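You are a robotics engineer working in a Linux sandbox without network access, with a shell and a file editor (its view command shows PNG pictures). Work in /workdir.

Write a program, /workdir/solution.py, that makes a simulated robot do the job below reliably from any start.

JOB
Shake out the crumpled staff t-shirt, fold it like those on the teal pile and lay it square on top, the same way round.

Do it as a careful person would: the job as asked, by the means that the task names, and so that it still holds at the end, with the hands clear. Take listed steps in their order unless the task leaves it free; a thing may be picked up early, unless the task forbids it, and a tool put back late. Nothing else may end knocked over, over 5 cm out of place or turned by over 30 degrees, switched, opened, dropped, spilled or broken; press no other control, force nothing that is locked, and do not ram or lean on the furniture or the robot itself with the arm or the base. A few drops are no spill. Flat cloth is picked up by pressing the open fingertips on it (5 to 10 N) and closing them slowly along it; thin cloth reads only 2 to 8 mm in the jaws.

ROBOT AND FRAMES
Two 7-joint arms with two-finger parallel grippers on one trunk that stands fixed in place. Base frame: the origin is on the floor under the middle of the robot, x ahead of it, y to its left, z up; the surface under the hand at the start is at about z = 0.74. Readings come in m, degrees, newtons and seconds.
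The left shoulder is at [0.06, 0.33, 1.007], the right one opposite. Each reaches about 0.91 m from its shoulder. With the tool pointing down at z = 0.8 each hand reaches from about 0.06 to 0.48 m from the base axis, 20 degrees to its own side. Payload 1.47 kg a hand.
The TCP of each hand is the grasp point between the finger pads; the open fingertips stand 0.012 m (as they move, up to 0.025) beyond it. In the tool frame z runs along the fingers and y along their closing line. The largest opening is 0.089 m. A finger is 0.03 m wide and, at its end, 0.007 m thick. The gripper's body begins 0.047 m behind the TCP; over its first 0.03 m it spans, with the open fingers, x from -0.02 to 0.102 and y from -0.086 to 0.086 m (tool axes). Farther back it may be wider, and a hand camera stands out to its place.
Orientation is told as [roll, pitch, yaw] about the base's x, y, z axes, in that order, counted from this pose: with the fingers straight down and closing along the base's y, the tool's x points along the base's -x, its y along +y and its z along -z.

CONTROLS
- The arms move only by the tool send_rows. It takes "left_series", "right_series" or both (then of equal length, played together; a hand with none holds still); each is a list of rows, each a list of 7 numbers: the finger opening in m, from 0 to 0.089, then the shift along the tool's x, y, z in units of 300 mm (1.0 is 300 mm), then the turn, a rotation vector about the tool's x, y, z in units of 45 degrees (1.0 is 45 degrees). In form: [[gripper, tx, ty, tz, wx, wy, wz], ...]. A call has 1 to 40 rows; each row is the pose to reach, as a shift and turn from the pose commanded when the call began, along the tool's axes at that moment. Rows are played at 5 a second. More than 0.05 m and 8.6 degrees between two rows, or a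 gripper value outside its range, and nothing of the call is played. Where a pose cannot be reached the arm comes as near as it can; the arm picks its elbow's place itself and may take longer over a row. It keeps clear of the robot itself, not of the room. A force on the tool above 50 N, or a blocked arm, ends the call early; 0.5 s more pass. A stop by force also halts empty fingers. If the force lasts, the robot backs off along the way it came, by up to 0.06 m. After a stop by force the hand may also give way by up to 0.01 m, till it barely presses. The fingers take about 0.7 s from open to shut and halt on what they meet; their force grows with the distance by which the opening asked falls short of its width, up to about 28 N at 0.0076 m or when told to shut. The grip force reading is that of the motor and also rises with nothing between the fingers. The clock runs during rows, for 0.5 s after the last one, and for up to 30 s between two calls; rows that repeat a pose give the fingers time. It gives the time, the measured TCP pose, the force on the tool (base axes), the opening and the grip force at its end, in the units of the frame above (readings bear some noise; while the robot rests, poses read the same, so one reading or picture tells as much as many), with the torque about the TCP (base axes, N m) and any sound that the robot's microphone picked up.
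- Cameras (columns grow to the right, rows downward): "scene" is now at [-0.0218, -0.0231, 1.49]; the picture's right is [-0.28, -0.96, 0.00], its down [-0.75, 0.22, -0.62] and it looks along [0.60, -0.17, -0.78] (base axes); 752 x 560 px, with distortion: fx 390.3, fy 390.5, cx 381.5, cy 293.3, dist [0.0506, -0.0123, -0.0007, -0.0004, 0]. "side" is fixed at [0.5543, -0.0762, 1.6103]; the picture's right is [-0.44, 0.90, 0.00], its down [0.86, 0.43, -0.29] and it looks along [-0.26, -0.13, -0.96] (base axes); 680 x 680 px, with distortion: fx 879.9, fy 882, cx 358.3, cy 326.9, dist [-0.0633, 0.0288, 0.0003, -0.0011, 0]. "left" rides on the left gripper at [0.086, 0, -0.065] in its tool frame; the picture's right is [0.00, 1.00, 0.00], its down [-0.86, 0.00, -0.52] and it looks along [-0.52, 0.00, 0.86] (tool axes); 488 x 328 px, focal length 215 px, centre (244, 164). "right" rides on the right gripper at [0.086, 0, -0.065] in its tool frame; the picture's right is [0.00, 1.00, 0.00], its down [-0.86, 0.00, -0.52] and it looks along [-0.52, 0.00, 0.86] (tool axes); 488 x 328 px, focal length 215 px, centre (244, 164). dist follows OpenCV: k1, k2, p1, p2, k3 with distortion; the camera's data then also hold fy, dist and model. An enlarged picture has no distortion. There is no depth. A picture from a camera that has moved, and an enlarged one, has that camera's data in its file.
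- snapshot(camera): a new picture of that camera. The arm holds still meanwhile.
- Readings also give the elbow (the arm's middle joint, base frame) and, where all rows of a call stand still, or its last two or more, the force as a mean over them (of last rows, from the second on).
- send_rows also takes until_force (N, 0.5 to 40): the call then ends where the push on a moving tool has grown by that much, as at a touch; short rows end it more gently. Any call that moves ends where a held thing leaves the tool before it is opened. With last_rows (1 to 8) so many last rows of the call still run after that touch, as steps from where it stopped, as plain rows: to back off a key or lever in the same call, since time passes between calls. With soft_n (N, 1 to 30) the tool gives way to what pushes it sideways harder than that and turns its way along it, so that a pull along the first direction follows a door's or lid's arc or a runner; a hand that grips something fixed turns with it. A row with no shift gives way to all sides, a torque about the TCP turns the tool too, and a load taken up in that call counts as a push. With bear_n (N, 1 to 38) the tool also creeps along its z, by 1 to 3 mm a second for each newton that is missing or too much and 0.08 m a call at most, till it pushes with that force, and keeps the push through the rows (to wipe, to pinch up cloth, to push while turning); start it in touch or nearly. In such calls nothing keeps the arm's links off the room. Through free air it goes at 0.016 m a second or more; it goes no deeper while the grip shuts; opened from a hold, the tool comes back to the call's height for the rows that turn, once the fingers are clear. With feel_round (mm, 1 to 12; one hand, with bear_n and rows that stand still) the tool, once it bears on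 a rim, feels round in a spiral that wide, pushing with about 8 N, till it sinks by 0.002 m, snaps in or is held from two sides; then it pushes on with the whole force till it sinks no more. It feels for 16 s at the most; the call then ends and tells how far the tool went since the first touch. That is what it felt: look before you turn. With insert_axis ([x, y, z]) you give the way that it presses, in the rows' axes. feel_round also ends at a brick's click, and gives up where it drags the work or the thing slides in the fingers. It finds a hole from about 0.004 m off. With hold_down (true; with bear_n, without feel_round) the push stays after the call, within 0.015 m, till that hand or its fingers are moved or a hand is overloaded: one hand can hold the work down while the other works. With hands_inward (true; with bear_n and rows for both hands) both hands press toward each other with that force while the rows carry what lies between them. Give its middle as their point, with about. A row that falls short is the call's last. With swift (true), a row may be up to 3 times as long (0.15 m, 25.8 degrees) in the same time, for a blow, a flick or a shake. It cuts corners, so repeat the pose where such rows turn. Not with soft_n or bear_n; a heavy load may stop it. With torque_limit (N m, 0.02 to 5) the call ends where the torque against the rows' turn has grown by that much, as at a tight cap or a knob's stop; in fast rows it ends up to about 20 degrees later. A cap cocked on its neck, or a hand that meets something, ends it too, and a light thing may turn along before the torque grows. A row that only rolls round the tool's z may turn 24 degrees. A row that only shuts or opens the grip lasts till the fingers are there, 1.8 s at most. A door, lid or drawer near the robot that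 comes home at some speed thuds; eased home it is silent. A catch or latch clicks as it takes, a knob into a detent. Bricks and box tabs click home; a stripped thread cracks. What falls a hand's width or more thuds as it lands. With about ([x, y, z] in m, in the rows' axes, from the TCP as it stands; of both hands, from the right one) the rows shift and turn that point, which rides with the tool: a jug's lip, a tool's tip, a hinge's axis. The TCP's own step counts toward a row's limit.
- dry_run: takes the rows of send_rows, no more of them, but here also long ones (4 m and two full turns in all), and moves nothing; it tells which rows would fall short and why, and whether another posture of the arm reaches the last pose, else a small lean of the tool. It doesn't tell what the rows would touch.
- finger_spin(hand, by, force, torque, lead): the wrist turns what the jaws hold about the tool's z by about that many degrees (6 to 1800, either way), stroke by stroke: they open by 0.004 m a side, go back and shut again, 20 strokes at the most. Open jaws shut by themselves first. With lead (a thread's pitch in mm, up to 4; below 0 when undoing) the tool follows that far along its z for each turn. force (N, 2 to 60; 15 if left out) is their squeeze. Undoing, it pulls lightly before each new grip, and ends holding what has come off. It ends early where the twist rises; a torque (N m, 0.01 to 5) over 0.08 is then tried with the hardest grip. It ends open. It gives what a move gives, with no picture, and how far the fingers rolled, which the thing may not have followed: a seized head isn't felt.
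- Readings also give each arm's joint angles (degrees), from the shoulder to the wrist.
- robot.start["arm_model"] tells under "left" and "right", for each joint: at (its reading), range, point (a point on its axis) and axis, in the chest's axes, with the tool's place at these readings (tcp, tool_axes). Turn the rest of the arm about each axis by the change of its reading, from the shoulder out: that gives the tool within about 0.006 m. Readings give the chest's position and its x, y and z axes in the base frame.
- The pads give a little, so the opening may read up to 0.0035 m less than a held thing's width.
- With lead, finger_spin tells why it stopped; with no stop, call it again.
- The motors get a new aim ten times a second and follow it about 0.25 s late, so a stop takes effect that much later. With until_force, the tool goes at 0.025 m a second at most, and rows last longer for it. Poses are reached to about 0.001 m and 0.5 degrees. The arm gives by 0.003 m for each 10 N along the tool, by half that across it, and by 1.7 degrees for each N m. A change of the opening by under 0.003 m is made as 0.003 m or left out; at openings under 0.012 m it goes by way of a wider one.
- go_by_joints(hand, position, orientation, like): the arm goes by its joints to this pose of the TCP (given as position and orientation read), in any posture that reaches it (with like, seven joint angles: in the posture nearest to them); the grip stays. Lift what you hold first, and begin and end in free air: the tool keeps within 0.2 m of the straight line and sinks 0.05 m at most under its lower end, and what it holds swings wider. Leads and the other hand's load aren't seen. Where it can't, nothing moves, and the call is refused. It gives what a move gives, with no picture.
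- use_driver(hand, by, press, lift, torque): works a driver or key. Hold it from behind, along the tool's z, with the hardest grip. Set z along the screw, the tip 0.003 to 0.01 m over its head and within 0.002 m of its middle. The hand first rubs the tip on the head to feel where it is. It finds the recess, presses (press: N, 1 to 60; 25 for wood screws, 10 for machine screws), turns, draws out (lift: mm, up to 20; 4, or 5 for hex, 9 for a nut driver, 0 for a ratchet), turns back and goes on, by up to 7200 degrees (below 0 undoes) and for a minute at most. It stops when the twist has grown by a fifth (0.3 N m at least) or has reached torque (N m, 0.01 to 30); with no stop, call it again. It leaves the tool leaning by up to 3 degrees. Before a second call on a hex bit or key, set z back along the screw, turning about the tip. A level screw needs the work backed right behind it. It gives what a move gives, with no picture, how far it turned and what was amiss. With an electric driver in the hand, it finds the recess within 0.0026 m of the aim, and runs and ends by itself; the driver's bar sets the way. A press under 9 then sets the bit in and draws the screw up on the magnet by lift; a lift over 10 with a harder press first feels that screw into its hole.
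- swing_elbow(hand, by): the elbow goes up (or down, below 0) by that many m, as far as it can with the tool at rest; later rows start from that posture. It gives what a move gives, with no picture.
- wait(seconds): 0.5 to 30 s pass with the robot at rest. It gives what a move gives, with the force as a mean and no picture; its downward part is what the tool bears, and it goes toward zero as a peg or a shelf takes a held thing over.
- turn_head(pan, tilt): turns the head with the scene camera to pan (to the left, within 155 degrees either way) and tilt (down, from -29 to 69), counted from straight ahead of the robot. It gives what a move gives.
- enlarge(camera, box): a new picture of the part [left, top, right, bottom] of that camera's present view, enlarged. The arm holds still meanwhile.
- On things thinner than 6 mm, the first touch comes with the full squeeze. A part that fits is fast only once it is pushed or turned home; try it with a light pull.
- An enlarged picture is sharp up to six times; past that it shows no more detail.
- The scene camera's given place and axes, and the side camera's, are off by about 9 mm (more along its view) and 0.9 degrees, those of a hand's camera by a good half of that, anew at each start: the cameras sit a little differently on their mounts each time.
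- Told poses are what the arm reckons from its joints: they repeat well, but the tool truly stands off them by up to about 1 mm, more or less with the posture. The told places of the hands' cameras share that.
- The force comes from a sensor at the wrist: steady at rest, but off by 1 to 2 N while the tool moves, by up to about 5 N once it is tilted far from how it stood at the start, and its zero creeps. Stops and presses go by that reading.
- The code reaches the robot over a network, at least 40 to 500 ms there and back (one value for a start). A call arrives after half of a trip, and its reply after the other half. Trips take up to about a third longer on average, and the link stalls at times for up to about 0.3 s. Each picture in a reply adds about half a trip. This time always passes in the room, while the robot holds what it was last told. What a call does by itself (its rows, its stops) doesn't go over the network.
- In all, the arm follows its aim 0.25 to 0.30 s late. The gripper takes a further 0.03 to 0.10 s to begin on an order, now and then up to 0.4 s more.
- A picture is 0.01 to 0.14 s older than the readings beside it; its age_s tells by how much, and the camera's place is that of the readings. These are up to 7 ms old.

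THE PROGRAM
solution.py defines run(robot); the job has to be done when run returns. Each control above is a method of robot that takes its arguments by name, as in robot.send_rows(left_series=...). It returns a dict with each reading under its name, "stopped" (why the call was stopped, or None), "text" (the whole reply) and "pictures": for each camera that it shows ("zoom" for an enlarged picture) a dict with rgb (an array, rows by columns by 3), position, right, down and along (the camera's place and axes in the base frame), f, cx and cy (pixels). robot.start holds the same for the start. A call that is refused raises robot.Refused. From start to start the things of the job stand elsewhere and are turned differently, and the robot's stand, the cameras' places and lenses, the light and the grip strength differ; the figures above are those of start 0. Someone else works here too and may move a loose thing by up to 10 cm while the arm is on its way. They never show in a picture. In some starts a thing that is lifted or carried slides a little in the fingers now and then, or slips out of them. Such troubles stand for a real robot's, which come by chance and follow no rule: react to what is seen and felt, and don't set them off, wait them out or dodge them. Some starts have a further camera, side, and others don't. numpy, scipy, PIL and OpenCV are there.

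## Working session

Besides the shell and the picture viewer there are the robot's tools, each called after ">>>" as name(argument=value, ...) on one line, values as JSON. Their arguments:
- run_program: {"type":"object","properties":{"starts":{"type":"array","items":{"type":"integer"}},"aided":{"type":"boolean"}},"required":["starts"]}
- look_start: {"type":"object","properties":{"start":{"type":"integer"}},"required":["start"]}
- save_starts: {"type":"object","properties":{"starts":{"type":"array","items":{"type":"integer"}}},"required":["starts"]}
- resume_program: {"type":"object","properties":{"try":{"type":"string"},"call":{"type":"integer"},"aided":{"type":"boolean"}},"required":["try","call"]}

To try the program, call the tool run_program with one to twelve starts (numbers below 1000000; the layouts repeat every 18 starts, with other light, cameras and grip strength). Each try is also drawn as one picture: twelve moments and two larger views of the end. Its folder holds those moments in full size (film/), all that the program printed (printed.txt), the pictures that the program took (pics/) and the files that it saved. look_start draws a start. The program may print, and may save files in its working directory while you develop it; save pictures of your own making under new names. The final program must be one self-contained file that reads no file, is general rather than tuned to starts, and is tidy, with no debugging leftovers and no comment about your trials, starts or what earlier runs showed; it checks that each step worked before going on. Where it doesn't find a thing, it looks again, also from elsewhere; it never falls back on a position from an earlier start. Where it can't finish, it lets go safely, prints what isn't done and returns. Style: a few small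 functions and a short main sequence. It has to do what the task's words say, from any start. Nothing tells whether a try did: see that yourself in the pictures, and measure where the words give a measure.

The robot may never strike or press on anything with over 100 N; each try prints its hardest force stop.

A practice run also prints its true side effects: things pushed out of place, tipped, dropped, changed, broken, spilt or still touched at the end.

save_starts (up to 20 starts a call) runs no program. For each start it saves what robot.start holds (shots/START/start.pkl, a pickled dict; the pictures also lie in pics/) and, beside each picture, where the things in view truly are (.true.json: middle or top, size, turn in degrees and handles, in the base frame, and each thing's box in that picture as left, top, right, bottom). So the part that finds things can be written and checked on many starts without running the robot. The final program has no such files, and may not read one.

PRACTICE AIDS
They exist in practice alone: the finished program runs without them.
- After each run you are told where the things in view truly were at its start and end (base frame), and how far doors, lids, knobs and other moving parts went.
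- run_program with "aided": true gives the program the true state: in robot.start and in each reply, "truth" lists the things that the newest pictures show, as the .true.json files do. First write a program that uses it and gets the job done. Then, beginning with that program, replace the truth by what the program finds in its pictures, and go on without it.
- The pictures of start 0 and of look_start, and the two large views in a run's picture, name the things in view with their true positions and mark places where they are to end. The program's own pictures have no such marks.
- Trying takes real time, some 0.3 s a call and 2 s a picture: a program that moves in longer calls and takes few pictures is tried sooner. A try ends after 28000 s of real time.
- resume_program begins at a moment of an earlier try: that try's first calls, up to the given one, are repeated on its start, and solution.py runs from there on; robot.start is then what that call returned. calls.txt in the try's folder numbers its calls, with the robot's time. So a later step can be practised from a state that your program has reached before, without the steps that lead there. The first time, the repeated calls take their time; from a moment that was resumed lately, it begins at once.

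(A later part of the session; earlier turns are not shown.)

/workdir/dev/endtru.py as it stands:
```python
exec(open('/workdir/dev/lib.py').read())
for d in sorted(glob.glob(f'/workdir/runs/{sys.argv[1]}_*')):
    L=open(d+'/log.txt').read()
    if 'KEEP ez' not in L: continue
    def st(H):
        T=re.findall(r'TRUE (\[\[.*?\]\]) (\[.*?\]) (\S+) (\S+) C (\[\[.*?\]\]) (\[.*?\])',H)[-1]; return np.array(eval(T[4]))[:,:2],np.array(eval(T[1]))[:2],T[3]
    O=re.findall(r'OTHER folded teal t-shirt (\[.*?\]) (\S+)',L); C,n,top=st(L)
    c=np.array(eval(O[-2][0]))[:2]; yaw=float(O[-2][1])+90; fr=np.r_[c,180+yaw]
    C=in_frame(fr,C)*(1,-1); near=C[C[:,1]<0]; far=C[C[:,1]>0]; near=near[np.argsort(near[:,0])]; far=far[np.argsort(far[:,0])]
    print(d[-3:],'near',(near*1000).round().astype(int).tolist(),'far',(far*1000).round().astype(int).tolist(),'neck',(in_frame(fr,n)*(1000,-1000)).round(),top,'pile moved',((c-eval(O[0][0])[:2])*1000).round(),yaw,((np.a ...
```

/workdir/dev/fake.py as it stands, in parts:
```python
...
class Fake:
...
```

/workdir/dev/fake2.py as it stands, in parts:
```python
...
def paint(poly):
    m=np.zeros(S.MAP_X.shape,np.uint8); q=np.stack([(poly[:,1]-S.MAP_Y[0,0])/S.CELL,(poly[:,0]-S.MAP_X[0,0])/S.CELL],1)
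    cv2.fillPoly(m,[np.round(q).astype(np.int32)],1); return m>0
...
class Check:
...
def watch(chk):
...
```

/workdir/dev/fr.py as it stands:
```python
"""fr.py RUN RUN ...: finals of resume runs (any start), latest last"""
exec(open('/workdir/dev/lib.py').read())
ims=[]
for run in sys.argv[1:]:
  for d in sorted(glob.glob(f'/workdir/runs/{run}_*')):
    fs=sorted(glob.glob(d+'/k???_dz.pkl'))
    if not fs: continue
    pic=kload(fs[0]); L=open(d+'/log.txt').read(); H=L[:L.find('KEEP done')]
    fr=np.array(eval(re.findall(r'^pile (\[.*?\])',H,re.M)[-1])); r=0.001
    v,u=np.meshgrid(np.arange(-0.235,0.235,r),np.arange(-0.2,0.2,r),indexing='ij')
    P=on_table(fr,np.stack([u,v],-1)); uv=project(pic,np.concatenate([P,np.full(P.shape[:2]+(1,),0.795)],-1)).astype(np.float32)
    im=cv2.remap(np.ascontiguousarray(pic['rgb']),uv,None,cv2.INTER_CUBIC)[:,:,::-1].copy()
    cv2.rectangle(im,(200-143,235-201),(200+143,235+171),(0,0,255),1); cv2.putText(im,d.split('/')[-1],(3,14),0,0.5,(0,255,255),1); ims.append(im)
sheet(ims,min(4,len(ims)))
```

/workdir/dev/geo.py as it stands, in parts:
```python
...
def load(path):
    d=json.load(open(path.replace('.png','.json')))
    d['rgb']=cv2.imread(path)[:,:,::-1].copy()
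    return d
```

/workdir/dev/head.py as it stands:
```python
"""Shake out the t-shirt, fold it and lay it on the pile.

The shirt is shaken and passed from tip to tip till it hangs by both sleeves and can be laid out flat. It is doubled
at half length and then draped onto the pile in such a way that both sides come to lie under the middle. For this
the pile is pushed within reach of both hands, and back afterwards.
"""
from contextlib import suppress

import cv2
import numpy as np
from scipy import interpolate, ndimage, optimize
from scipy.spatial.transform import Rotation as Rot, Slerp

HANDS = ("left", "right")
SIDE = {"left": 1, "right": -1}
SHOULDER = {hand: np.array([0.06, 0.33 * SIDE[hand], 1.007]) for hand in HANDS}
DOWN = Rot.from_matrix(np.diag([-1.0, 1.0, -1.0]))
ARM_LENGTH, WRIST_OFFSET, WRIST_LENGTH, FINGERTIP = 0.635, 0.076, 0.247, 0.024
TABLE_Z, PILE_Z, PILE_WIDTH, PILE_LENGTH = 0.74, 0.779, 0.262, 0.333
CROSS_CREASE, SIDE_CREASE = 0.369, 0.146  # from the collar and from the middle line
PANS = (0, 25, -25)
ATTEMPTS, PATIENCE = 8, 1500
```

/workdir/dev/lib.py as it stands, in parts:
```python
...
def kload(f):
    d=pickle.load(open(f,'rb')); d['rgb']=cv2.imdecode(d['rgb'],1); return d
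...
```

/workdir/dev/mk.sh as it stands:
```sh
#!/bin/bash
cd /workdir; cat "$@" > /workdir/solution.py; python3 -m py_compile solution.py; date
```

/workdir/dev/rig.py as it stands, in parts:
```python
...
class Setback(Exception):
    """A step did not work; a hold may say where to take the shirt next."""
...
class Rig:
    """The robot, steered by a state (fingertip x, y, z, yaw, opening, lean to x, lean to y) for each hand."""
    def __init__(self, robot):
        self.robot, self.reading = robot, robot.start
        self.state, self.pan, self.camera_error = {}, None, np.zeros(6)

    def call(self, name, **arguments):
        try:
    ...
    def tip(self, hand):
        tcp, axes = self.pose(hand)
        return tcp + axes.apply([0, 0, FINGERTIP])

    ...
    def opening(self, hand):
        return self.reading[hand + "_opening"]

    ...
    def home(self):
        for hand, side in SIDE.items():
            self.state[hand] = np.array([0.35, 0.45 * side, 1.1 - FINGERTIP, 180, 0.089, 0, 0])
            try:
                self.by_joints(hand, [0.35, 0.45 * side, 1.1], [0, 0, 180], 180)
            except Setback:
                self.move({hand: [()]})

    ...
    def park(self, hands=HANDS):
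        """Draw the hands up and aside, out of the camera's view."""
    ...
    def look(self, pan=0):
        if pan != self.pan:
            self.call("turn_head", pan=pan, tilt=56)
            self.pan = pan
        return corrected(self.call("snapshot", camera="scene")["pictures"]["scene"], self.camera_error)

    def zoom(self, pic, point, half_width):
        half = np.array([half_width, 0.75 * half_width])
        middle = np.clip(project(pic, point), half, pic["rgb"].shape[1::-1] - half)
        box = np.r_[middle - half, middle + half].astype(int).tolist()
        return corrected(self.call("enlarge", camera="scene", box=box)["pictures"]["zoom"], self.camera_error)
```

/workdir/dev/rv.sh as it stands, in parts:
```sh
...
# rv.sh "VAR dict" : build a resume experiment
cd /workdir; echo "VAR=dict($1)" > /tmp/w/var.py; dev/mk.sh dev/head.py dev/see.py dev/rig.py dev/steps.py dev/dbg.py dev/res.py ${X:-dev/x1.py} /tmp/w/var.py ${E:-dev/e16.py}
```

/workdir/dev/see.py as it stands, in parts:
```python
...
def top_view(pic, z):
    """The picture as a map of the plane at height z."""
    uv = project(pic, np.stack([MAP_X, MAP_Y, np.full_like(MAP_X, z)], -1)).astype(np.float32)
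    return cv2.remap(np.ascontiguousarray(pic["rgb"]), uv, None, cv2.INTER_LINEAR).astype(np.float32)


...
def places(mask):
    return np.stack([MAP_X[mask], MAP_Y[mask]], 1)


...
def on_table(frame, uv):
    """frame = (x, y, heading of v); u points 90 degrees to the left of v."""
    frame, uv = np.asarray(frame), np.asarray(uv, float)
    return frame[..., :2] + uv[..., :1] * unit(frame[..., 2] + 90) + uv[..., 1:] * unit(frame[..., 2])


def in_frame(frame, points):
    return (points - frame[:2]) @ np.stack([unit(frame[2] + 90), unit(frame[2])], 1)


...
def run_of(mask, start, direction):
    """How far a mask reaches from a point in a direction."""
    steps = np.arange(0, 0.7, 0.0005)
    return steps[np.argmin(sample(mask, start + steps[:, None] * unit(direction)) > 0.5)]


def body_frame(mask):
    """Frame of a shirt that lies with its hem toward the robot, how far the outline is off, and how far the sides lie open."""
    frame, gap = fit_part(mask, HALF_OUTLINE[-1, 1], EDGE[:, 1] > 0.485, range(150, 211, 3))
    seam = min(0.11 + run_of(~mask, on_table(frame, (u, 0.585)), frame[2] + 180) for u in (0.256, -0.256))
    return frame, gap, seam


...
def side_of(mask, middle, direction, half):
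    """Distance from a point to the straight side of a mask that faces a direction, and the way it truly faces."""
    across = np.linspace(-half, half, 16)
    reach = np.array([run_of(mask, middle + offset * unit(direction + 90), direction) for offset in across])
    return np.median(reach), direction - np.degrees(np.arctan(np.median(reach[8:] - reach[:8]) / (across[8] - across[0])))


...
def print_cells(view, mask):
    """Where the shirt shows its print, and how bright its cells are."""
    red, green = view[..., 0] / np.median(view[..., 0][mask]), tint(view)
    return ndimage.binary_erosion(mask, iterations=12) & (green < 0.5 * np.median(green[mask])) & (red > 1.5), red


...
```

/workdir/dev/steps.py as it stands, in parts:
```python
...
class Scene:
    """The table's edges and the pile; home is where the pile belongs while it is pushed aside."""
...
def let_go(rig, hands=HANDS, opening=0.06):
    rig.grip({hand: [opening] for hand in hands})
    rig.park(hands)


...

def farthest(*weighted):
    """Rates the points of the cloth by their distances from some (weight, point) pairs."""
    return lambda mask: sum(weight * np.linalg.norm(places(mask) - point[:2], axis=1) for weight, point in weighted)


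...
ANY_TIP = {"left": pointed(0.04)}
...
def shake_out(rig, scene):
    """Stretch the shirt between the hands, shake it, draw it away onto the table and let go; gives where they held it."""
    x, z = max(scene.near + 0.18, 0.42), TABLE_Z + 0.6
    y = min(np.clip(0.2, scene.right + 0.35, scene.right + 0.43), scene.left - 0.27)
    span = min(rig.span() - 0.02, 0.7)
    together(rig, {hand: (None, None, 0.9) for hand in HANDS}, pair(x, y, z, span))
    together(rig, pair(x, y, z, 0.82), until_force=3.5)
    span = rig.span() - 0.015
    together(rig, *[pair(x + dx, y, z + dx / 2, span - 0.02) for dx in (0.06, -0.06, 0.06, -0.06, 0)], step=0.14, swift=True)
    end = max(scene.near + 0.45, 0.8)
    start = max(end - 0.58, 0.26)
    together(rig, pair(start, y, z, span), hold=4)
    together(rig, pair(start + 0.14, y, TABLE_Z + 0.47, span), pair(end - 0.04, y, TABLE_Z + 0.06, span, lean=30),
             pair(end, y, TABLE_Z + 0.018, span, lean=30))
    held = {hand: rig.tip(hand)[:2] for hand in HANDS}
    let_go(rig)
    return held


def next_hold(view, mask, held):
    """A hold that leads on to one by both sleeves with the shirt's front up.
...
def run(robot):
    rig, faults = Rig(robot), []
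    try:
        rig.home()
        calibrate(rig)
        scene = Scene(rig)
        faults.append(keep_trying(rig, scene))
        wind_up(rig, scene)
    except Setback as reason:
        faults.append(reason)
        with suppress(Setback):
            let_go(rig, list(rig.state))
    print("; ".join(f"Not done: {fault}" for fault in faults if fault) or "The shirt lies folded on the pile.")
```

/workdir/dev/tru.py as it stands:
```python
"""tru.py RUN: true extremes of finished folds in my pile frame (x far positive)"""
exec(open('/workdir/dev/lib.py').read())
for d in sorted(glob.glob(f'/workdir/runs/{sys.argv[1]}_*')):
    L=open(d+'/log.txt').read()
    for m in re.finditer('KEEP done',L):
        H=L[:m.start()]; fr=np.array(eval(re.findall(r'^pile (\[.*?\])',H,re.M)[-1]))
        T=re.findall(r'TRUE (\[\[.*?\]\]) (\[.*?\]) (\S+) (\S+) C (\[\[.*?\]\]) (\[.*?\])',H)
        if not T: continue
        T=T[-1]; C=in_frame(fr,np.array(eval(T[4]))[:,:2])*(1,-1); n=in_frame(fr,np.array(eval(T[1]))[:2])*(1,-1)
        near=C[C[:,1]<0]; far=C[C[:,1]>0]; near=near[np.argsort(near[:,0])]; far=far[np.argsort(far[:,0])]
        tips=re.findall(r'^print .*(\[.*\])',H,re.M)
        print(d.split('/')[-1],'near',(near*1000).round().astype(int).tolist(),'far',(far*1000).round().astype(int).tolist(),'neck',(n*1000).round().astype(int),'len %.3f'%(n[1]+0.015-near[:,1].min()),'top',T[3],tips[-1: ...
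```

```bash
cd /workdir/dev; python3 - <<'E'
s=open('rig.py').read()
s=s.replace('''        self.robot, self.reading = robot, robot.start
        self.state, self.pan, self.camera_error = {}, None, np.zeros(6)
''','''        self.robot, self.reading = robot, robot.start
        self.state = {hand: np.array([*self.tip(hand), 180, 0.089, 0, 0]) for hand in HANDS}
        self.pan, self.camera_error = None, np.zeros(6)
''')
s=s.replace('''            self.state[hand] = np.array([0.35, 0.45 * side, 1.1 - FINGERTIP, 180, 0.089, 0, 0])
''','''            self.state[hand][:3] = 0.35, 0.45 * side, 1.1 - FINGERTIP
''')
open('rig.py','w').write(s)
s=open('steps.py').read()
s=s.replace("let_go(rig, list(rig.state))","let_go(rig)")
open('steps.py','w').write(s)
E
cat > dbg.py <<'E'


# ---- development logging
import time, pickle, traceback, sys
LOG=open('log.txt','w')
def log(*a): print(*[np.round(x,3).tolist() if isinstance(x,(np.ndarray,float)) else x for x in a],file=LOG,flush=True)
_call=Rig.call; _T=[time.time(),0]
LIMIT=[1e9]
class TimeUp(Exception): pass
def stack():
    f=sys._getframe(); o=[]
    while f: o.append(f.f_code.co_name); f=f.f_back
    return o
def _dcall(s,name,**kw):
    if name=='snapshot' and s.reading['clock']>LIMIT[0]:
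        LIMIT[0]=1e9; raise TimeUp()
    r=_call(s,name,**kw); _T[1]+=1; q=s.reading
    log(_T[1],name,q.get('clock'),'r%.0f'%(time.time()-_T[0]),*[f"| {h[0]} {np.round(s.tip(h),3).tolist()} F{q[h+'_force']} o{q[h+'_opening']}" for h in HANDS],(r.get('stopped') or '')[:90],'J',[int(x) for h in HANDS for x in q[h+'_joint angles'][:3]]); _T[0]=time.time()
    for l in r['text'].split('\n'):
        if 'short' in l or 'reach' in l or 'thud' in l: log('   !!',l,q['left_joint angles'],q['right_joint angles'])
    if name=='snapshot' and r.get('truth'):
        for S in r['truth']:
            if 'staff' in S['name']: log('   TRUE',S['own_corners'],S['neck'],S['lies_open'],S['top_z'],'C',S['corners'],S['centre'])
            else: log('   OTHER',S['name'],S['centre'],S.get('yaw'))
    return r
Rig.call=_dcall
def keep(tag,pic):
    log('KEEP',tag); d=dict(pic); d['rgb']=cv2.imencode('.png',np.ascontiguousarray(pic['rgb']))[1]; pickle.dump(d,open(f'k{_T[1]:03d}_{tag}.pkl','wb')); return pic
TAGS=[('take','take'),('fold_in_half','flat'),('take_side_line','pushed'),('doubled_shirt','half'),('check_fold','done'),('return_pile','end'),('spread','lay'),('clear_up','exc'),('__init__','scene')]
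_look,_zoom=Rig.look,Rig.zoom
def _dlook(s,pan=0):
    pic=_look(s,pan); st=stack()
    for fn,tag in TAGS:
        if fn in st: return keep(tag,pic)
    return pic
def _dzoom(s,*a):
    pic=_zoom(s,*a); return keep('dz',pic) if 'check_fold' in stack() else pic
Rig.look,Rig.zoom=_dlook,_dzoom
def after(name,f,owner=None):
    old=getattr(owner,name) if owner else globals()[name]
    def new(*a,**k):
        r=old(*a,**k); f(r,*a); return r
    setattr(owner,name,new) if owner else globals().__setitem__(name,new)
_si=Setback.__init__
def _dsi(s,reason,hold=None): log('SETBACK' if 'pinch' not in stack() else 'missed',reason); _si(s,reason,hold)
Setback.__init__=_dsi
SC=[]
after('__init__',lambda r,s,g:(SC.append(s),log('scene',s.pile,[0,0],s.near,s.far,s.left)),Scene)
after('find_pile',lambda r,s,p:log('pile' if r else 'nopile',s.pile),Scene)
after('camera_error',lambda r,s:log('camera',r,len(s)))
after('body_frame',lambda r,m:log('hem',*r))
after('shake_out',lambda r,*a:log('span',float(np.linalg.norm(r['left']-r['right']))))
after('next_hold',lambda r,*a:log('next','ANY' if r is ANY_TIP else {h:f.__qualname__.split('.')[0] for h,f in r.items()}))
after('pinch',lambda r,g,spots,*a:log('grips',*[g.opening(h)*1000 for h in spots]))
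def _pf(r,view,mask):
    if r is None: return log('print none',int(print_cells(view,mask)[0].sum()))
    if 'check_fold' in stack():
        u,v=in_frame(SC[0].pile,places(mask)).T; return log('flaw',in_frame(SC[0].pile,r[:2]),r[2]-SC[0].pile[2],np.array([u.min(),u.max(),-v.max(),-v.min()]))
    fold,facing=side_of(mask,r[:2],180,0.15); log('print',fold,np.array([run_of(mask,on_table(r,(u,0)),facing+180) for u in (-0.076,0.076)]),r[2]-facing)
after('print_frame',_pf)
after('check_fold',lambda *a:log('GOOD'))
HEAPS={(0.521, -0.181): 0, (0.449, 0.064): 1, (0.503, -0.037): 2, (0.511, -0.049): 3, (0.467, 0.002): 4, (0.495, 0.028): 5, (0.416, 0.263): 6, (0.506, -0.197): 7, (0.634, -0.169): 8, (0.536, -0.155): 9, (0.464, 0.168): 10, (0.472, -0.066): 11, (0.654, -0.165): 12, (0.557, -0.032): 13, (0.562, -0.162): 14, (0.597, -0.154): 15, (0.493, 0.122): 16, (0.632, -0.175): 17}
def layout(robot):
    c=[x for x in robot.start['truth'] if 'staff' in x['name']][0]['centre'][:2]
    return min(HEAPS.items(),key=lambda kv:np.hypot(*np.subtract(kv[0],c)))[1]
DROP=[]
_play=Rig.play
def _dplay(s,paths,**o):
    if DROP and o.get('swift') and DROP[0] in stack():
        hands=DROP[1]; DROP.clear(); log('DROP',hands)
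        s.call('send_rows',**{h+'_series':[[w,0,0,0,0,0,0] for w in (0.04,0.04,0.04,0)] for h in hands})
    return _play(s,paths,**o)
Rig.play=_dplay
_run=run; RIG=[]
after('__init__',lambda r,g,robot:RIG.append(g),Rig)
def run(robot):
    RIG.clear(); SC.clear(); setup(robot)
    try:
        _run(robot); g=RIG[0]; LIMIT[0]=1e9; log('END'); keep('ez',g.zoom(g.look(),[*SC[0].pile[:2],PILE_Z],115))
    except Exception as e:
        log(traceback.format_exc()); print('EXC',repr(e)[:150]); keep('exc',RIG[0].look())
E
cat > e18.py <<'E'
def setup(robot):
    k=layout(robot); LIMIT[0]=640
    D={0:('shake_out',HANDS),1:('shake_out',HANDS),6:('shake_out',HANDS),12:('shake_out',HANDS),
       2:('draw_out',['left']),8:('draw_out',['left']),10:('draw_out',['left']),
       3:('shake_out',['left']),17:('shake_out',['left']),
       5:('fold_in_half',['left']),13:('fold_sides',['right']),4:('fold_sides',HANDS)}
    DROP[:]=D.get(k,()); log(k,DROP)
E
cd /workdir; cat dev/fake2.py; dev/mk.sh dev/head.py dev/see.py dev/rig.py dev/steps.py; awk 'length>130' solution.py | wc -l; awk '{ if (length>m) m=length } END {print m}' solution.py; wc -l solution.py
```

```text
"""kinematic stand-in with a painted top view: checks row limits, reach, shoulder clearance, hand distance"""
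import sys; sys.path[:0]=['/workdir','/workdir/dev']
import solution as S, fake, numpy as np, cv2, pickle, glob
from scipy.spatial.transform import Rotation as Rot
def paint(poly):
    m=np.zeros(S.MAP_X.shape,np.uint8); q=np.stack([(poly[:,1]-S.MAP_Y[0,0])/S.CELL,(poly[:,0]-S.MAP_X[0,0])/S.CELL],1)
    cv2.fillPoly(m,[np.round(q).astype(np.int32)],1); return m>0
def seg(a,b,c,d):
    t=np.linspace(0,1,15)[:,None]; P=a+t*(b-a); Q=c+t*(d-c); return np.linalg.norm(P[:,None]-Q[None],axis=2).min()
def links(h,tcp,ax):
    z=ax.apply([0,0,1]); w=tcp-0.247*z; s=S.SHOULDER[h]; o=s-w; o-=z*(o@z); j=w+0.076*o/np.linalg.norm(o)
    d=np.linalg.norm(j-s); a=(0.298**2-0.351**2+d*d)/(2*d); e=(j-s)/d; up=np.array([0,0,1.])-e*e[2]; up/=np.linalg.norm(up)
    el=s+a*e+up*np.sqrt(max(0.298**2-a*a,0))
    return [(tcp-0.05*z,w-0.04*z),(w,j),(j,el),(el,s)],d
class Check:
    def __init__(s): s.w={}
    def note(s,key,val,tag):
        if (key,tag) not in s.w or val<s.w[key,tag]: s.w[key,tag]=val
def watch(chk):
    play=S.Rig.play
    def p(self,paths,**kw):
        import inspect; names=[f.function for f in inspect.stack()]; tag=[n for n in names if n not in('p','move','together','grip','pinch','park','grasp')][0]
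        for i in range(len(next(iter(paths.values())))):
            L={}
            for h in S.HANDS:
                tcp,ax=paths[h][i][:2] if h in paths else self.pose(h)
                L[h],d=links(h,tcp,ax); chk.note('reach',0.645-d,tag)
                if tcp[2]<1.15: chk.note('base',np.linalg.norm(tcp[:2]-S.SHOULDER[h][:2])-0.21,tag)
                yaw=S.heading(ax.apply([1,0,0])); chk.note('wall',self.wall-max(tcp[0]+ax.apply([x,y,-0.07])[0] for x in(-0.02,0.11) for y in(-0.086,0.086)),tag)
            chk.note('arms',min(seg(*a,*b) for a in L['left'] for b in L['right'])-0.14,tag)
        return play(self,paths,**kw)
    S.Rig.play=p; return play
S.PILE={0:(.475,-.574),1:(.425,-.424),2:(.475,-.524),3:(.475,-.474),4:(.425,-.424),5:(.425,-.424),6:(.425,-.224),7:(.475,-.574),8:(.575,-.574),9:(.525,-.524),10:(.425,-.324),11:(.425,-.524),12:(.625,-.624),13:(.525,-.474),16:(.425,-.324),17:(.575,-.574)}
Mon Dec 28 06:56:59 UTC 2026
2
139
891 solution.py
```

```bash
cd /workdir; dev/mk.sh dev/head.py dev/see.py dev/rig.py dev/steps.py; cat > /tmp/w/t.py <<'E'
exec(open('/workdir/dev/fake2.py').read())
S.PILE.update({14:(.525,-.574),15:(.575,-.574)})
mode=sys.argv[2] if len(sys.argv)>2 else ''
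for k in eval(sys.argv[1]):
    r=fake.Fake(k); px,py=S.PILE[k]; chk=Check(); old=watch(chk); S.Rig.wall=px+0.465
    S.calibrate=lambda g: g.park()
    def init(s,rig):
        s.pile=np.array([px-0.015,py,180.]); s.near,s.far,s.left=px-0.23,px+0.47,py+1.024
        s.home=None; global SC; SC=s
    S.Scene.__init__=init
    S.Scene.find_pile=lambda s,p: True
    xe=px-0.235; yc=py+0.572; end=max(xe+0.45,0.8)
    def rect(fr,w,l): return S.on_table(np.array(fr),[(-w,-l),(w,-l),(w,l),(-w,l)])
    def seq():
        while 1:
            yield rect([xe+0.25,py+0.48,0],0.12,0.12); yield rect([xe+0.2,yc,0],0.3,0.06)
            d=np.array([(end+.07,yc+.38),(end+.07,yc-.38),(end-.2,yc-.15),(end-.2,yc-.24),(end-.36,yc-.24),(end-.33,yc+.1)]); yield d; yield d
            sh=S.on_table(np.array([end+0.19,yc,180]),S.EDGE); sh[:,0]=np.minimum(sh[:,0],end+0.02); yield sh; yield sh
            for _ in range(2): yield rect([max(xe+0.015,0.26)+0.17,min(-0.2+0.44,SC.left-0.25),180],0.24,0.17)
            yield None
    it=seq()
    def shirt(s,rig,z=0):
        p=next(it)
        if p is None: raise S.Setback('not in view')
        m=paint(p); return np.where(m[...,None],[20,120,110],[200,150,100]).astype(np.float32),m
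    def hf(rig,sc):
        m=sc.shirt(rig)[1]; return m,np.r_[S.places(m).mean(0),180]
    n=[0]
    def cf(g,s):
        n[0]+=1
        if mode and n[0]==1: raise S.Setback('forced')
    S.doubled_shirt=hf; S.check_fold=cf; S.blobs_=getattr(S,'blobs_',S.blobs); S.blobs=lambda m,l: []
    S.Scene.shirt=shirt
    S.run(r); S.Rig.play=old; print(k,r.r['clock'],{a:round(float(v),3) for a,v in chk.w.items() if v<0.01 and a[0]!='base'})
E
cd /tmp/w; time python3 t.py "[1,6,8,12]" f
```

```text
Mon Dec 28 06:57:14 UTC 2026
The shirt lies folded on the pile.
1 353.6 {}
The shirt lies folded on the pile.
6 344.6 {}
The shirt lies folded on the pile.
8 359.0 {('arms', 'take_side_line'): 0.004, ('arms', 'fold_sides'): 0.004}
The shirt lies folded on the pile.
12 359.0 {('arms', 'take_side_line'): -0.018, ('arms', 'fold_sides'): -0.018}
real	0m37.498s
user	0m36.531s
sys	0m0.382s
```

```bash
cat > /tmp/w/ft4.py <<'E'
exec(open('/workdir/dev/lib.py').read())
sys.path.insert(0,'/workdir'); import solution as S
D=pickle.load(open('/tmp/w/ds.pkl','rb')); N=['h1','h2','cD','cL']
def name(e,p,r=0.11):
    k=np.linalg.norm(e['true']-p,axis=1); return '+'.join(N[j] for j in np.flatnonzero(k<r)) or '?'
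import collections; C=collections.Counter(); t=0
for e in D:
    held=e['held']; hs=[name(e,held[h]) for h in HANDS]
    mask=e['mask']; v=top_view(kload(e['f']),0.744); _,gap,seam=S.body_frame(mask)
    if gap<0.008 and seam>0.367: C[str(hs),'GO']+=1; continue
    if gap<0.012 and seam>0.33: C[str(hs),'AGAIN']+=1; continue
    t0=time.time(); hold=S.next_hold(v,mask,held); t=max(t,time.time()-t0)
    C[str(hs),str({h:name(e,places(mask)[np.argmax(r(mask))],0.09) for h,r in sorted(hold.items())})]+=1
for k,n in sorted(C.items()): print(n,*k)
print(t)
E
time python3 /tmp/w/ft4.py
```

```text
1 ['?', '?'] {'left': 'cD+cL'}
1 ['?', '?'] {'left': 'cL'}
1 ['?', '?'] {'left': 'h1+h2'}
1 ['?', 'cD'] {'left': '?'}
2 ['?', 'cD'] {'left': 'h2'}
1 ['?', 'cL'] {'left': '?'}
2 ['?', 'cL'] {'left': 'cL'}
4 ['?', 'h1'] {'left': 'cD'}
1 ['?', 'h1+h2'] {'left': 'cD'}
2 ['cD', 'cL'] AGAIN
1 ['cD', 'cL'] GO
1 ['cD', 'cL'] {'left': '?'}
2 ['cD', 'cL'] {'left': 'h1'}
1 ['cD', 'h1'] {'left': 'cD', 'right': 'cL'}
7 ['cD', 'h1'] {'left': 'cL'}
1 ['cD', 'h1+cL'] {'left': 'h2'}
6 ['cL', 'cD'] AGAIN
95 ['cL', 'cD'] GO
1 ['cL', 'cD'] {'left': 'h1', 'right': 'cD'}
25 ['cL', 'h2'] {'left': 'cL', 'right': 'cD'}
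2 ['cL', 'h2'] {'left': 'h1'}
1 ['cL', 'h2+cD'] {'left': 'cD'}
1 ['cL', 'h2+cD'] {'left': 'cL'}
2 ['cL', 'h2+cD'] {'left': 'h1'}
2 ['h1', '?'] {'left': '?'}
1 ['h1', '?'] {'left': 'cD'}
1 ['h1', '?'] {'left': 'cL'}
5 ['h1', 'cD'] {'left': 'cL', 'right': 'cD'}
1 ['h1', 'cD'] {'left': 'cL'}
1 ['h1+cL', 'cD'] {'left': '?'}
1 ['h1+h2', '?'] {'left': 'cD'}
2 ['h2', '?'] {'left': 'cL'}
1 ['h2', '?'] {'left': 'h1'}
1 ['h2', '?'] {'left': 'h1+cD'}
1 ['h2', 'cL'] {'left': 'cD'}
4 ['h2', 'cL'] {'left': 'cL'}
1 ['h2', 'cL'] {'left': 'h1'}
1 ['h2+cD', 'cL'] {'left': 'h1'}
0.13667941093444824
real	2m31.584s
user	2m25.793s
sys	0m2.968s
```

```bash
cd /workdir; dev/mk.sh dev/head.py dev/see.py dev/rig.py dev/steps.py dev/dbg.py dev/e18.py
```

```text
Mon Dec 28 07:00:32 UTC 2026
```

>>> run_program(starts=[180,181,182,183,184,185,186,188,190,192,193,197], aided=true)

```text
start 180: the program ran to its end; ended at 588 s after 201 calls; force stops 0; side effects: none; picture: runs/023_start180/film.png
truly, at the start (base frame, m): teal staff t-shirt middle [0.521, -0.181, 0.782], its own corners (two of the hem, then the upper outer ends) [[0.524, -0.118, 0.742], [0.443, -0.135, 0.741], [0.524, -0.253, 0.741], [0.488, -0.032, 0.741]], the middle of its top edge [0.547, -0.191, 0.747], 13% lying open; folded teal t-shirt middle [0.475, -0.574, 0.769], turned -89.0 degrees; folded teal t-shirt middle [0.481, -0.582, 0.749], turned -91.0 degrees
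truly, at the end (base frame, m): teal staff t-shirt middle [0.442, -0.578, 0.79], its own corners (two of the hem, then the upper outer ends) [[0.574, -0.548, 0.781], [0.558, -0.615, 0.785], [0.482, -0.562, 0.791], [0.518, -0.636, 0.783]], the middle of its top edge [0.634, -0.589, 0.781], 30% lying open; folded teal t-shirt middle [0.467, -0.575, 0.769], turned -90.0 degrees; folded teal t-shirt middle [0.473, -0.575, 0.749], turned -91.0 degrees
The shirt lies folded on the pile.

start 181: the program ran to its end; ended at 573 s after 186 calls; force stops 0; side effects: none; picture: runs/023_start181/film.png
truly, at the start (base frame, m): teal staff t-shirt middle [0.449, 0.064, 0.782], its own corners (two of the hem, then the upper outer ends) [[0.41, 0.113, 0.742], [0.36, 0.048, 0.741], [0.498, 0.011, 0.741], [0.326, 0.156, 0.741]], the middle of its top edge [0.475, 0.074, 0.748], 13% lying open; folded teal t-shirt middle [0.425, -0.424, 0.769], turned -89.0 degrees; folded teal t-shirt middle [0.431, -0.432, 0.749], turned -91.0 degrees
truly, at the end (base frame, m): teal staff t-shirt middle [0.404, -0.433, 0.791], its own corners (two of the hem, then the upper outer ends) [[0.536, -0.396, 0.781], [0.524, -0.473, 0.781], [0.464, -0.4, 0.797], [0.473, -0.486, 0.78]], the middle of its top edge [0.592, -0.431, 0.782], 30% lying open; folded teal t-shirt middle [0.421, -0.428, 0.769], turned -89.0 degrees; folded teal t-shirt middle [0.43, -0.427, 0.749], turned -91.0 degrees
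The shirt lies folded on the pile.

start 182: the program ran to its end; ended at 660 s after 218 calls; force stops 0; side effects: none; picture: runs/023_start182/film.png
truly, at the start (base frame, m): teal staff t-shirt middle [0.503, -0.037, 0.782], its own corners (two of the hem, then the upper outer ends) [[0.492, 0.025, 0.742], [0.417, -0.007, 0.741], [0.52, -0.107, 0.741], [0.44, 0.103, 0.741]], the middle of its top edge [0.53, -0.041, 0.748], 13% lying open; folded teal t-shirt middle [0.475, -0.524, 0.769], turned -89.0 degrees
truly, at the end (base frame, m): teal staff t-shirt middle [0.695, 0.054, 0.748], its own corners (two of the hem, then the upper outer ends) [[0.397, 0.286, 0.742], [0.403, -0.198, 0.746], [0.819, -0.274, 0.754], [0.771, 0.38, 0.751]], the middle of its top edge [0.686, 0.065, 0.746], 66% lying open; folded teal t-shirt middle [0.475, -0.524, 0.769], turned -89.0 degrees; folded teal t-shirt middle [0.481, -0.532, 0.749], turned -91.0 degrees
EXC TimeUp()

start 183: the program ran to its end; ended at 515 s after 159 calls; force stops 0; side effects: none; picture: runs/023_start183/film.png
truly, at the start (base frame, m): teal staff t-shirt middle [0.511, -0.049, 0.782], its own corners (two of the hem, then the upper outer ends) [[0.499, 0.013, 0.742], [0.424, -0.022, 0.741], [0.53, -0.118, 0.741], [0.445, 0.09, 0.741]], the middle of its top edge [0.539, -0.052, 0.748], 13% lying open
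truly, at the end (base frame, m): teal staff t-shirt middle [0.448, -0.485, 0.79], its own corners (two of the hem, then the upper outer ends) [[0.588, -0.472, 0.78], [0.578, -0.549, 0.78], [0.503, -0.45, 0.79], [0.503, -0.533, 0.786]], the middle of its top edge [0.628, -0.479, 0.781], 29% lying open; folded teal t-shirt middle [0.469, -0.479, 0.769], turned -90.0 degrees; folded teal t-shirt middle [0.476, -0.479, 0.749], turned -91.0 degrees
The shirt lies folded on the pile.

start 184: the program ran to its end; ended at 488 s after 180 calls; force stops 0; side effects: none; picture: runs/023_start184/film.png
truly, at the start (base frame, m): teal staff t-shirt middle [0.467, 0.002, 0.782], its own corners (two of the hem, then the upper outer ends) [[0.433, 0.055, 0.742], [0.376, -0.005, 0.741], [0.511, -0.056, 0.741], [0.354, 0.105, 0.741]], the middle of its top edge [0.494, 0.009, 0.748], 13% lying open; folded teal t-shirt middle [0.425, -0.424, 0.769], turned -89.0 degrees
truly, at the end (base frame, m): teal staff t-shirt middle [0.402, -0.434, 0.793], its own corners (two of the hem, then the upper outer ends) [[0.515, -0.441, 0.781], [0.535, -0.518, 0.793], [0.433, -0.413, 0.792], [0.498, -0.463, 0.781]], the middle of its top edge [0.559, -0.441, 0.781], 26% lying open; folded teal t-shirt middle [0.423, -0.432, 0.769], turned -91.0 degrees; folded teal t-shirt middle [0.432, -0.432, 0.749], turned -91.0 degrees
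The shirt lies folded on the pile.

start 185: the program ran to its end; ended at 405 s after 143 calls; force stops 0; side effects: none; picture: runs/023_start185/film.png
truly, at the start (base frame, m): teal staff t-shirt middle [0.495, 0.028, 0.782], its own corners (two of the hem, then the upper outer ends) [[0.47, 0.086, 0.742], [0.404, 0.037, 0.741], [0.528, -0.036, 0.741], [0.401, 0.15, 0.741]], the middle of its top edge [0.522, 0.031, 0.748], 13% lying open; folded teal t-shirt middle [0.425, -0.424, 0.769], turned -89.0 degrees; folded teal t-shirt middle [0.431, -0.432, 0.749], turned -91.0 degrees
truly, at the end (base frame, m): teal staff t-shirt middle [0.405, -0.447, 0.79], its own corners (two of the hem, then the upper outer ends) [[0.525, -0.436, 0.782], [0.524, -0.496, 0.781], [0.461, -0.41, 0.79], [0.473, -0.508, 0.78]], the middle of its top edge [0.594, -0.441, 0.781], 30% lying open; folded teal t-shirt middle [0.422, -0.434, 0.769], turned -89.0 degrees; folded teal t-shirt middle [0.431, -0.433, 0.749], turned -91.0 degrees
The shirt lies folded on the pile.

start 186: the program ran to its end; ended at 345 s after 122 calls; force stops 0; side effects: none; picture: runs/023_start186/film.png
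truly, at the start (base frame, m): teal staff t-shirt middle [0.416, 0.263, 0.782], its own corners (two of the hem, then the upper outer ends) [[0.39, 0.32, 0.742], [0.325, 0.269, 0.741], [0.452, 0.2, 0.741], [0.319, 0.382, 0.741]], the middle of its top edge [0.444, 0.267, 0.748], 13% lying open; folded teal t-shirt middle [0.425, -0.224, 0.769], turned -89.0 degrees; folded teal t-shirt middle [0.431, -0.232, 0.749], turned -91.0 degrees
truly, at the end (base frame, m): teal staff t-shirt middle [0.4, -0.241, 0.79], its own corners (two of the hem, then the upper outer ends) [[0.532, -0.207, 0.781], [0.52, -0.29, 0.78], [0.453, -0.229, 0.799], [0.464, -0.301, 0.78]], the middle of its top edge [0.589, -0.245, 0.781], 30% lying open
The shirt lies folded on the pile.

start 188: the program ran to its end; ended at 500 s after 163 calls; force stops 0; side effects: none; picture: runs/023_start188/film.png
truly, at the start (base frame, m): teal staff t-shirt middle [0.634, -0.169, 0.782], its own corners (two of the hem, then the upper outer ends) [[0.621, -0.107, 0.742], [0.547, -0.143, 0.741], [0.655, -0.238, 0.741], [0.565, -0.032, 0.741]], the middle of its top edge [0.662, -0.172, 0.748], 13% lying open
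truly, at the end (base frame, m): teal staff t-shirt middle [0.545, -0.582, 0.79], its own corners (two of the hem, then the upper outer ends) [[0.685, -0.558, 0.781], [0.685, -0.626, 0.78], [0.586, -0.569, 0.803], [0.621, -0.64, 0.78]], the middle of its top edge [0.728, -0.59, 0.781], 30% lying open
The shirt lies folded on the pile.

start 190: the program ran to its end; ended at 620 s after 191 calls; force stops 0; side effects: none; picture: runs/023_start190/film.png
truly, at the start (base frame, m): teal staff t-shirt middle [0.464, 0.168, 0.782], its own corners (two of the hem, then the upper outer ends) [[0.467, 0.231, 0.742], [0.386, 0.214, 0.741], [0.467, 0.096, 0.741], [0.432, 0.317, 0.741]], the middle of its top edge [0.49, 0.158, 0.748], 13% lying open; folded teal t-shirt middle [0.425, -0.324, 0.769], turned -89.0 degrees; folded teal t-shirt middle [0.431, -0.332, 0.749], turned -91.0 degrees
truly, at the end (base frame, m): teal staff t-shirt middle [0.407, -0.33, 0.791], its own corners (two of the hem, then the upper outer ends) [[0.53, -0.325, 0.789], [0.529, -0.393, 0.784], [0.442, -0.305, 0.788], [0.486, -0.348, 0.78]], the middle of its top edge [0.596, -0.332, 0.781], 30% lying open
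The shirt lies folded on the pile.

start 192: the program ran to its end; ended at 656 s after 227 calls; force stops 0; side effects: shirt pile was pushed out of place; picture: runs/023_start192/film.png
truly, at the start (base frame, m): teal staff t-shirt middle [0.654, -0.165, 0.782], its own corners (two of the hem, then the upper outer ends) [[0.649, -0.102, 0.742], [0.57, -0.128, 0.741], [0.664, -0.236, 0.741], [0.604, -0.02, 0.741]], the middle of its top edge [0.68, -0.171, 0.748], 13% lying open
truly, at the end (base frame, m): teal staff t-shirt middle [0.576, 0.152, 0.748], its own corners (two of the hem, then the upper outer ends) [[0.712, 0.39, 0.742], [0.692, -0.047, 0.742], [0.588, -0.075, 0.741], [0.659, 0.383, 0.747]], the middle of its top edge [0.771, 0.155, 0.742], 48% lying open
EXC TimeUp()

start 193: the program ran to its end; ended at 690 s after 220 calls; force stops 0; side effects: shirt pile was pushed out of place; picture: runs/023_start193/film.png
truly, at the start (base frame, m): teal staff t-shirt middle [0.557, -0.032, 0.782], its own corners (two of the hem, then the upper outer ends) [[0.527, 0.024, 0.742], [0.466, -0.033, 0.741], [0.597, -0.092, 0.741], [0.451, 0.079, 0.741]], the middle of its top edge [0.584, -0.026, 0.748], 13% lying open; folded teal t-shirt middle [0.525, -0.474, 0.769], turned -89.0 degrees; folded teal t-shirt middle [0.531, -0.482, 0.749], turned -91.0 degrees
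truly, at the end (base frame, m): teal staff t-shirt middle [0.492, -0.21, 0.791], its own corners (two of the hem, then the upper outer ends) [[0.605, -0.195, 0.783], [0.62, -0.279, 0.786], [0.54, -0.194, 0.796], [0.555, -0.275, 0.78]], the middle of its top edge [0.676, -0.214, 0.781], 29% lying open
EXC TimeUp()

start 197: the program ran to its end; ended at 465 s after 156 calls; force stops 0; side effects: none; picture: runs/023_start197/film.png
truly, at the start (base frame, m): teal staff t-shirt middle [0.632, -0.175, 0.782], its own corners (two of the hem, then the upper outer ends) [[0.635, -0.112, 0.742], [0.554, -0.129, 0.741], [0.635, -0.248, 0.741], [0.6, -0.026, 0.741]], the middle of its top edge [0.658, -0.185, 0.748], 13% lying open
truly, at the end (base frame, m): teal staff t-shirt middle [0.546, -0.581, 0.791], its own corners (two of the hem, then the upper outer ends) [[0.677, -0.544, 0.782], [0.666, -0.627, 0.787], [0.593, -0.574, 0.801], [0.631, -0.628, 0.78]], the middle of its top edge [0.733, -0.595, 0.781], 30% lying open
The shirt lies folded on the pile.
```

```bash
cd /workdir; for d in runs/023_*; do echo "== ${d: -3} $(head -1 $d/log.txt)"; grep "^span\|^hem\|^missed\|^SETB\|^next\|^print\|^flaw\|^DROP\|^GOOD" $d/log.txt | sed 's/^hem \[.*\]/hem/; s/farthest/far/g; s/pointed/pt/g' | tr -d "'" | cut -c1-75 | uniq | tr '\n' ';'; echo; done; python3 dev/tru.py 023; python3 dev/endtru.py 023; python3 dev/fr.py 023
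```

```text
== 180 0 ['shake_out', ('left', 'right')]
DROP (left, right);SETBACK the right hand holds no cloth;missed the robot refused go_by_joints: it found no way there; nothing moved;span 0.686;hem 0.018 0.17;next {left: pt};span 0.65;hem 0.013 0.11;next {left: far, right: pt};span 0.598;hem 0.006 0.336;span 0.645;hem 0.006 0.31;next {right: far, left: pt};span 0.756;hem 0.013 0.114;next {right: far, left: pt};span 0.653;hem 0.003 0.414;print 0.179 [0.181, 0.18] 2.5;flaw [-0.006, -0.015] 2.106 [-0.149, 0.144, -0.192, 0.189];GOOD;
== 181 1 ['shake_out', ('left', 'right')]
DROP (left, right);SETBACK the right hand holds no cloth;span 0.599;hem 0.016 0.11;next {left: far};span 0.695;hem 0.013 0.11;next {left: pt};span 0.681;hem 0.017 0.162;next {left: far, right: pt};span 0.67;hem 0.011 0.406;span 0.657;hem 0.004 0.406;print 0.182 [0.19, 0.19] 1.858;flaw [-0.003, -0.013] 2.711 [-0.146, 0.149, -0.193, 0.192];GOOD;
== 182 2 ['draw_out', ['left']]
DROP [left];SETBACK the left hand holds no cloth;span 0.605;hem 0.015 0.114;next {left: pt};span 0.702;hem 0.004 0.4;hem 0.004 0.399;print none 0;SETBACK the doubled shirt does not show its front;span 0.565;hem 0.006 0.239;next {left: far};span 0.702;hem 0.015 0.11;next {left: far};span 0.717;hem 0.016 0.11;next {left: far};span 0.765;hem 0.014 0.158;next {left: pt};span 0.782;hem 0.016 0.202;next {left: far, right: pt};span 0.641;
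== 183 3 ['shake_out', ['left']]
DROP [left];SETBACK the left hand holds no cloth;span 0.671;hem 0.018 0.126;next {left: pt};SETBACK the left hand holds no cloth;span 0.634;hem 0.01 0.34;span 0.656;hem 0.005 0.414;hem 0.005 0.413;print 0.175 [0.179, 0.19] 0.5;flaw [-0.004, -0.006] -1.895 [-0.147, 0.146, -0.194, 0.18];GOOD;
== 184 4 ['fold_sides', ('left', 'right')]
span 0.68;hem 0.003 0.409;print 0.184 [0.192, 0.192] 1.5;DROP (left, right);SETBACK the right hand holds no cloth;span 0.547;hem 0.016 0.11;next {right: far, left: pt};span 0.608;hem 0.005 0.41;print 0.176 [0.175, 0.185] -1.932;print 0.176 [0.177, 0.184] -0.932;flaw [-0.001, -0.022] -0.395 [-0.145, 0.144, -0.19, 0.169];GOOD;
== 185 5 ['fold_in_half', ['left']]
span 0.68;hem 0.004 0.402;hem 0.004 0.403;DROP [left];SETBACK the left hand holds no cloth;span 0.693;hem 0.017 0.158;next {left: far, right: pt};span 0.713;hem 0.004 0.416;print 0.186 [0.188, 0.188] 0.5;flaw [-0.002, -0.019] -2.902 [-0.148, 0.153, -0.195, 0.19];GOOD;
== 186 6 ['shake_out', ('left', 'right')]
DROP (left, right);SETBACK the right hand holds no cloth;span 0.735;hem 0.015 0.218;next {left: far, right: pt};span 0.717;hem 0.005 0.381;hem 0.005 0.382;print 0.183 [0.175, 0.186] -0.216;print 0.183 [0.176, 0.185] 0.284;flaw [-0.003, -0.015] -1.343 [-0.149, 0.15, -0.189, 0.188];GOOD;
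== 188 8 ['draw_out', ['left']]
DROP [left];SETBACK the left hand holds no cloth;missed the robot refused go_by_joints: it found no way there; nothing moved;span 0.754;hem 0.016 0.186;next {left: far, right: pt};span 0.654;hem 0.012 0.376;next {left: far, right: pt};span 0.771;hem 0.016 0.171;next {left: far, right: pt};span 0.666;hem 0.006 0.354;span 0.678;hem 0.003 0.406;print 0.181 [0.188, 0.188] -1.642;print 0.182 [0.188, 0.188] -1.642;flaw [-0.001, -0.012] -1.448 [-0.146, 0.146, -0.195, 0.18];GOOD;
== 190 10 ['draw_out', ['left']]
DROP [left];SETBACK the left hand holds no cloth;span 0.524;hem 0.008 0.11;next {left: far};span 0.711;hem 0.012 0.11;next {left: far};span 0.661;hem 0.003 0.301;next {right: far, left: pt};span 0.711;hem 0.015 0.245;next {right: far, left: pt};span 0.662;hem 0.003 0.351;span 0.686;hem 0.003 0.396;print 0.186 [0.189, 0.185] 0.0;print 0.186 [0.189, 0.184] 0.0;flaw [-0.003, -0.019] -0.895 [-0.147, 0.143, -0.193, 0.19];GOOD;
== 192 12 ['shake_out', ('left', 'right')]
DROP (left, right);SETBACK the right hand holds no cloth;span 0.727;hem 0.014 0.111;next {left: far, right: pt};span 0.693;hem 0.004 0.332;span 0.703;hem 0.004 0.39;print 0.16 [0.179, 0.18] 1.648;SETBACK the doubled shirt does not lie flat and even;span 0.508;hem 0.012 0.11;next {left: pt};span 0.687;hem 0.014 0.11;next {left: pt};span 0.772;hem 0.014 0.126;next {left: pt};span 0.747;hem 0.016 0.152;next {left: far, right: pt};span 0.665;hem 0.004 0.421;print 0.182 [0.194, 0.195] 1.716;
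== 193 13 ['fold_sides', ['right']]
span 0.782;hem 0.014 0.201;next {left: far, right: pt};span 0.696;hem 0.004 0.396;print 0.176 [0.182, 0.189] -2.216;print 0.176 [0.181, 0.189] -2.216;DROP [right];SETBACK the right hand holds no cloth;span 0.605;hem 0.011 0.248;next {left: pt};span 0.608;hem 0.011 0.11;next {left: pt};span 0.641;hem 0.015 0.184;next {left: far, right: pt};span 0.626;hem 0.005 0.404;print 0.184 [0.172, 0.184] -2.926;
== 197 17 ['shake_out', ['left']]
DROP [left];SETBACK the left hand holds no cloth;span 0.608;hem 0.015 0.181;next {left: pt};span 0.765;hem 0.016 0.145;next {left: pt};span 0.668;hem 0.007 0.41;print 0.184 [0.182, 0.176] -0.216;print 0.184 [0.182, 0.175] -0.216;flaw [0.002, -0.024] -0.283 [-0.148, 0.145, -0.196, 0.187];GOOD;
023_start180 near [[-134, -180], [136, -172]] far [[-146, 162], [141, 165]] neck [  7 179] len 0.374 top 0.814 ['[0.181, 0.18]']
023_start181 near [[-134, -168], [134, -169]] far [[-134, 173], [141, 165]] neck [ -2 182] len 0.366 top 0.816 ['[0.19, 0.19]']
023_start183 near [[-123, -173], [129, -174]] far [[-131, 161], [141, 155]] neck [ -8 172] len 0.361 top 0.816 ['[0.179, 0.19]']
023_start184 near [[-130, -157], [132, -163]] far [[-126, 138], [136, 154]] neck [  3 149] len 0.327 top 0.83 ['[0.177, 0.184]']
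023_start185 near [[-132, -164], [136, -165]] far [[-135, 179], [153, 162]] neck [ -2 186] len 0.366 top 0.818 ['[0.188, 0.188]']
023_start186 near [[-131, -162], [137, -166]] far [[-145, 175], [144, 168]] neck [  1 186] len 0.367 top 0.817 ['[0.176, 0.185]']
023_start188 near [[-129, -168], [136, -167]] far [[-139, 169], [147, 157]] neck [  4 176] len 0.359 top 0.815 ['[0.188, 0.188]']
023_start190 near [[-137, -168], [136, -175]] far [[-131, 178], [144, 155]] neck [ -2 179] len 0.369 top 0.815 ['[0.189, 0.184]']
023_start197 near [[-131, -161], [136, -168]] far [[-148, 165], [144, 171]] neck [ 14 183] len 0.366 top 0.821 ['[0.182, 0.175]']
180 near [[-136, -189], [133, -189]] far [[-139, 154], [147, 148]] neck [ 14. 167.] 0.813 pile moved [-8. -1.] 0.0 [-8.  7.] -91.0
181 near [[-135, -178], [133, -185]] far [[-125, 165], [149, 147]] neck [  6. 171.] 0.816 pile moved [-4. -4.] 1.0 [-1.  5.] -91.0
183 near [[-122, -184], [129, -192]] far [[-122, 149], [150, 138]] neck [ -0. 159.] 0.815 pile moved [-6. -5.] 0.0 [-5.  3.] -91.0
184 near [[-120, -179], [136, -180]] far [[-121, 124], [141, 138]] neck [  7. 136.] 0.83 pile moved [-2. -8.] -1.0 [1. 0.] -91.0
185 near [[-129, -175], [141, -182]] far [[-122, 167], [166, 144]] neck [ 10. 172.] 0.817 pile moved [ -3. -10.] 1.0 [ 0. -1.] -91.0
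186 near [[-121, -181], [148, -195]] far [[-122, 157], [166, 139]] neck [ 24. 164.] 0.817 pile moved [0. 0.] 1.0 [0. 0.] -91.0
188 near [[-129, -186], [136, -195]] far [[-125, 151], [159, 127]] neck [ 19. 153.] 0.815 pile moved [0. 0.] 1.0 [0. 0.] -91.0
190 near [[-136, -172], [137, -190]] far [[-118, 173], [156, 141]] neck [ 11. 171.] 0.815 pile moved [0. 0.] 1.0 [0. 0.] -91.0
197 near [[-133, -183], [135, -198]] far [[-138, 143], [153, 141]] neck [ 24. 158.] 0.821 pile moved [0. 0.] 1.0 [0. 0.] -91.0
```

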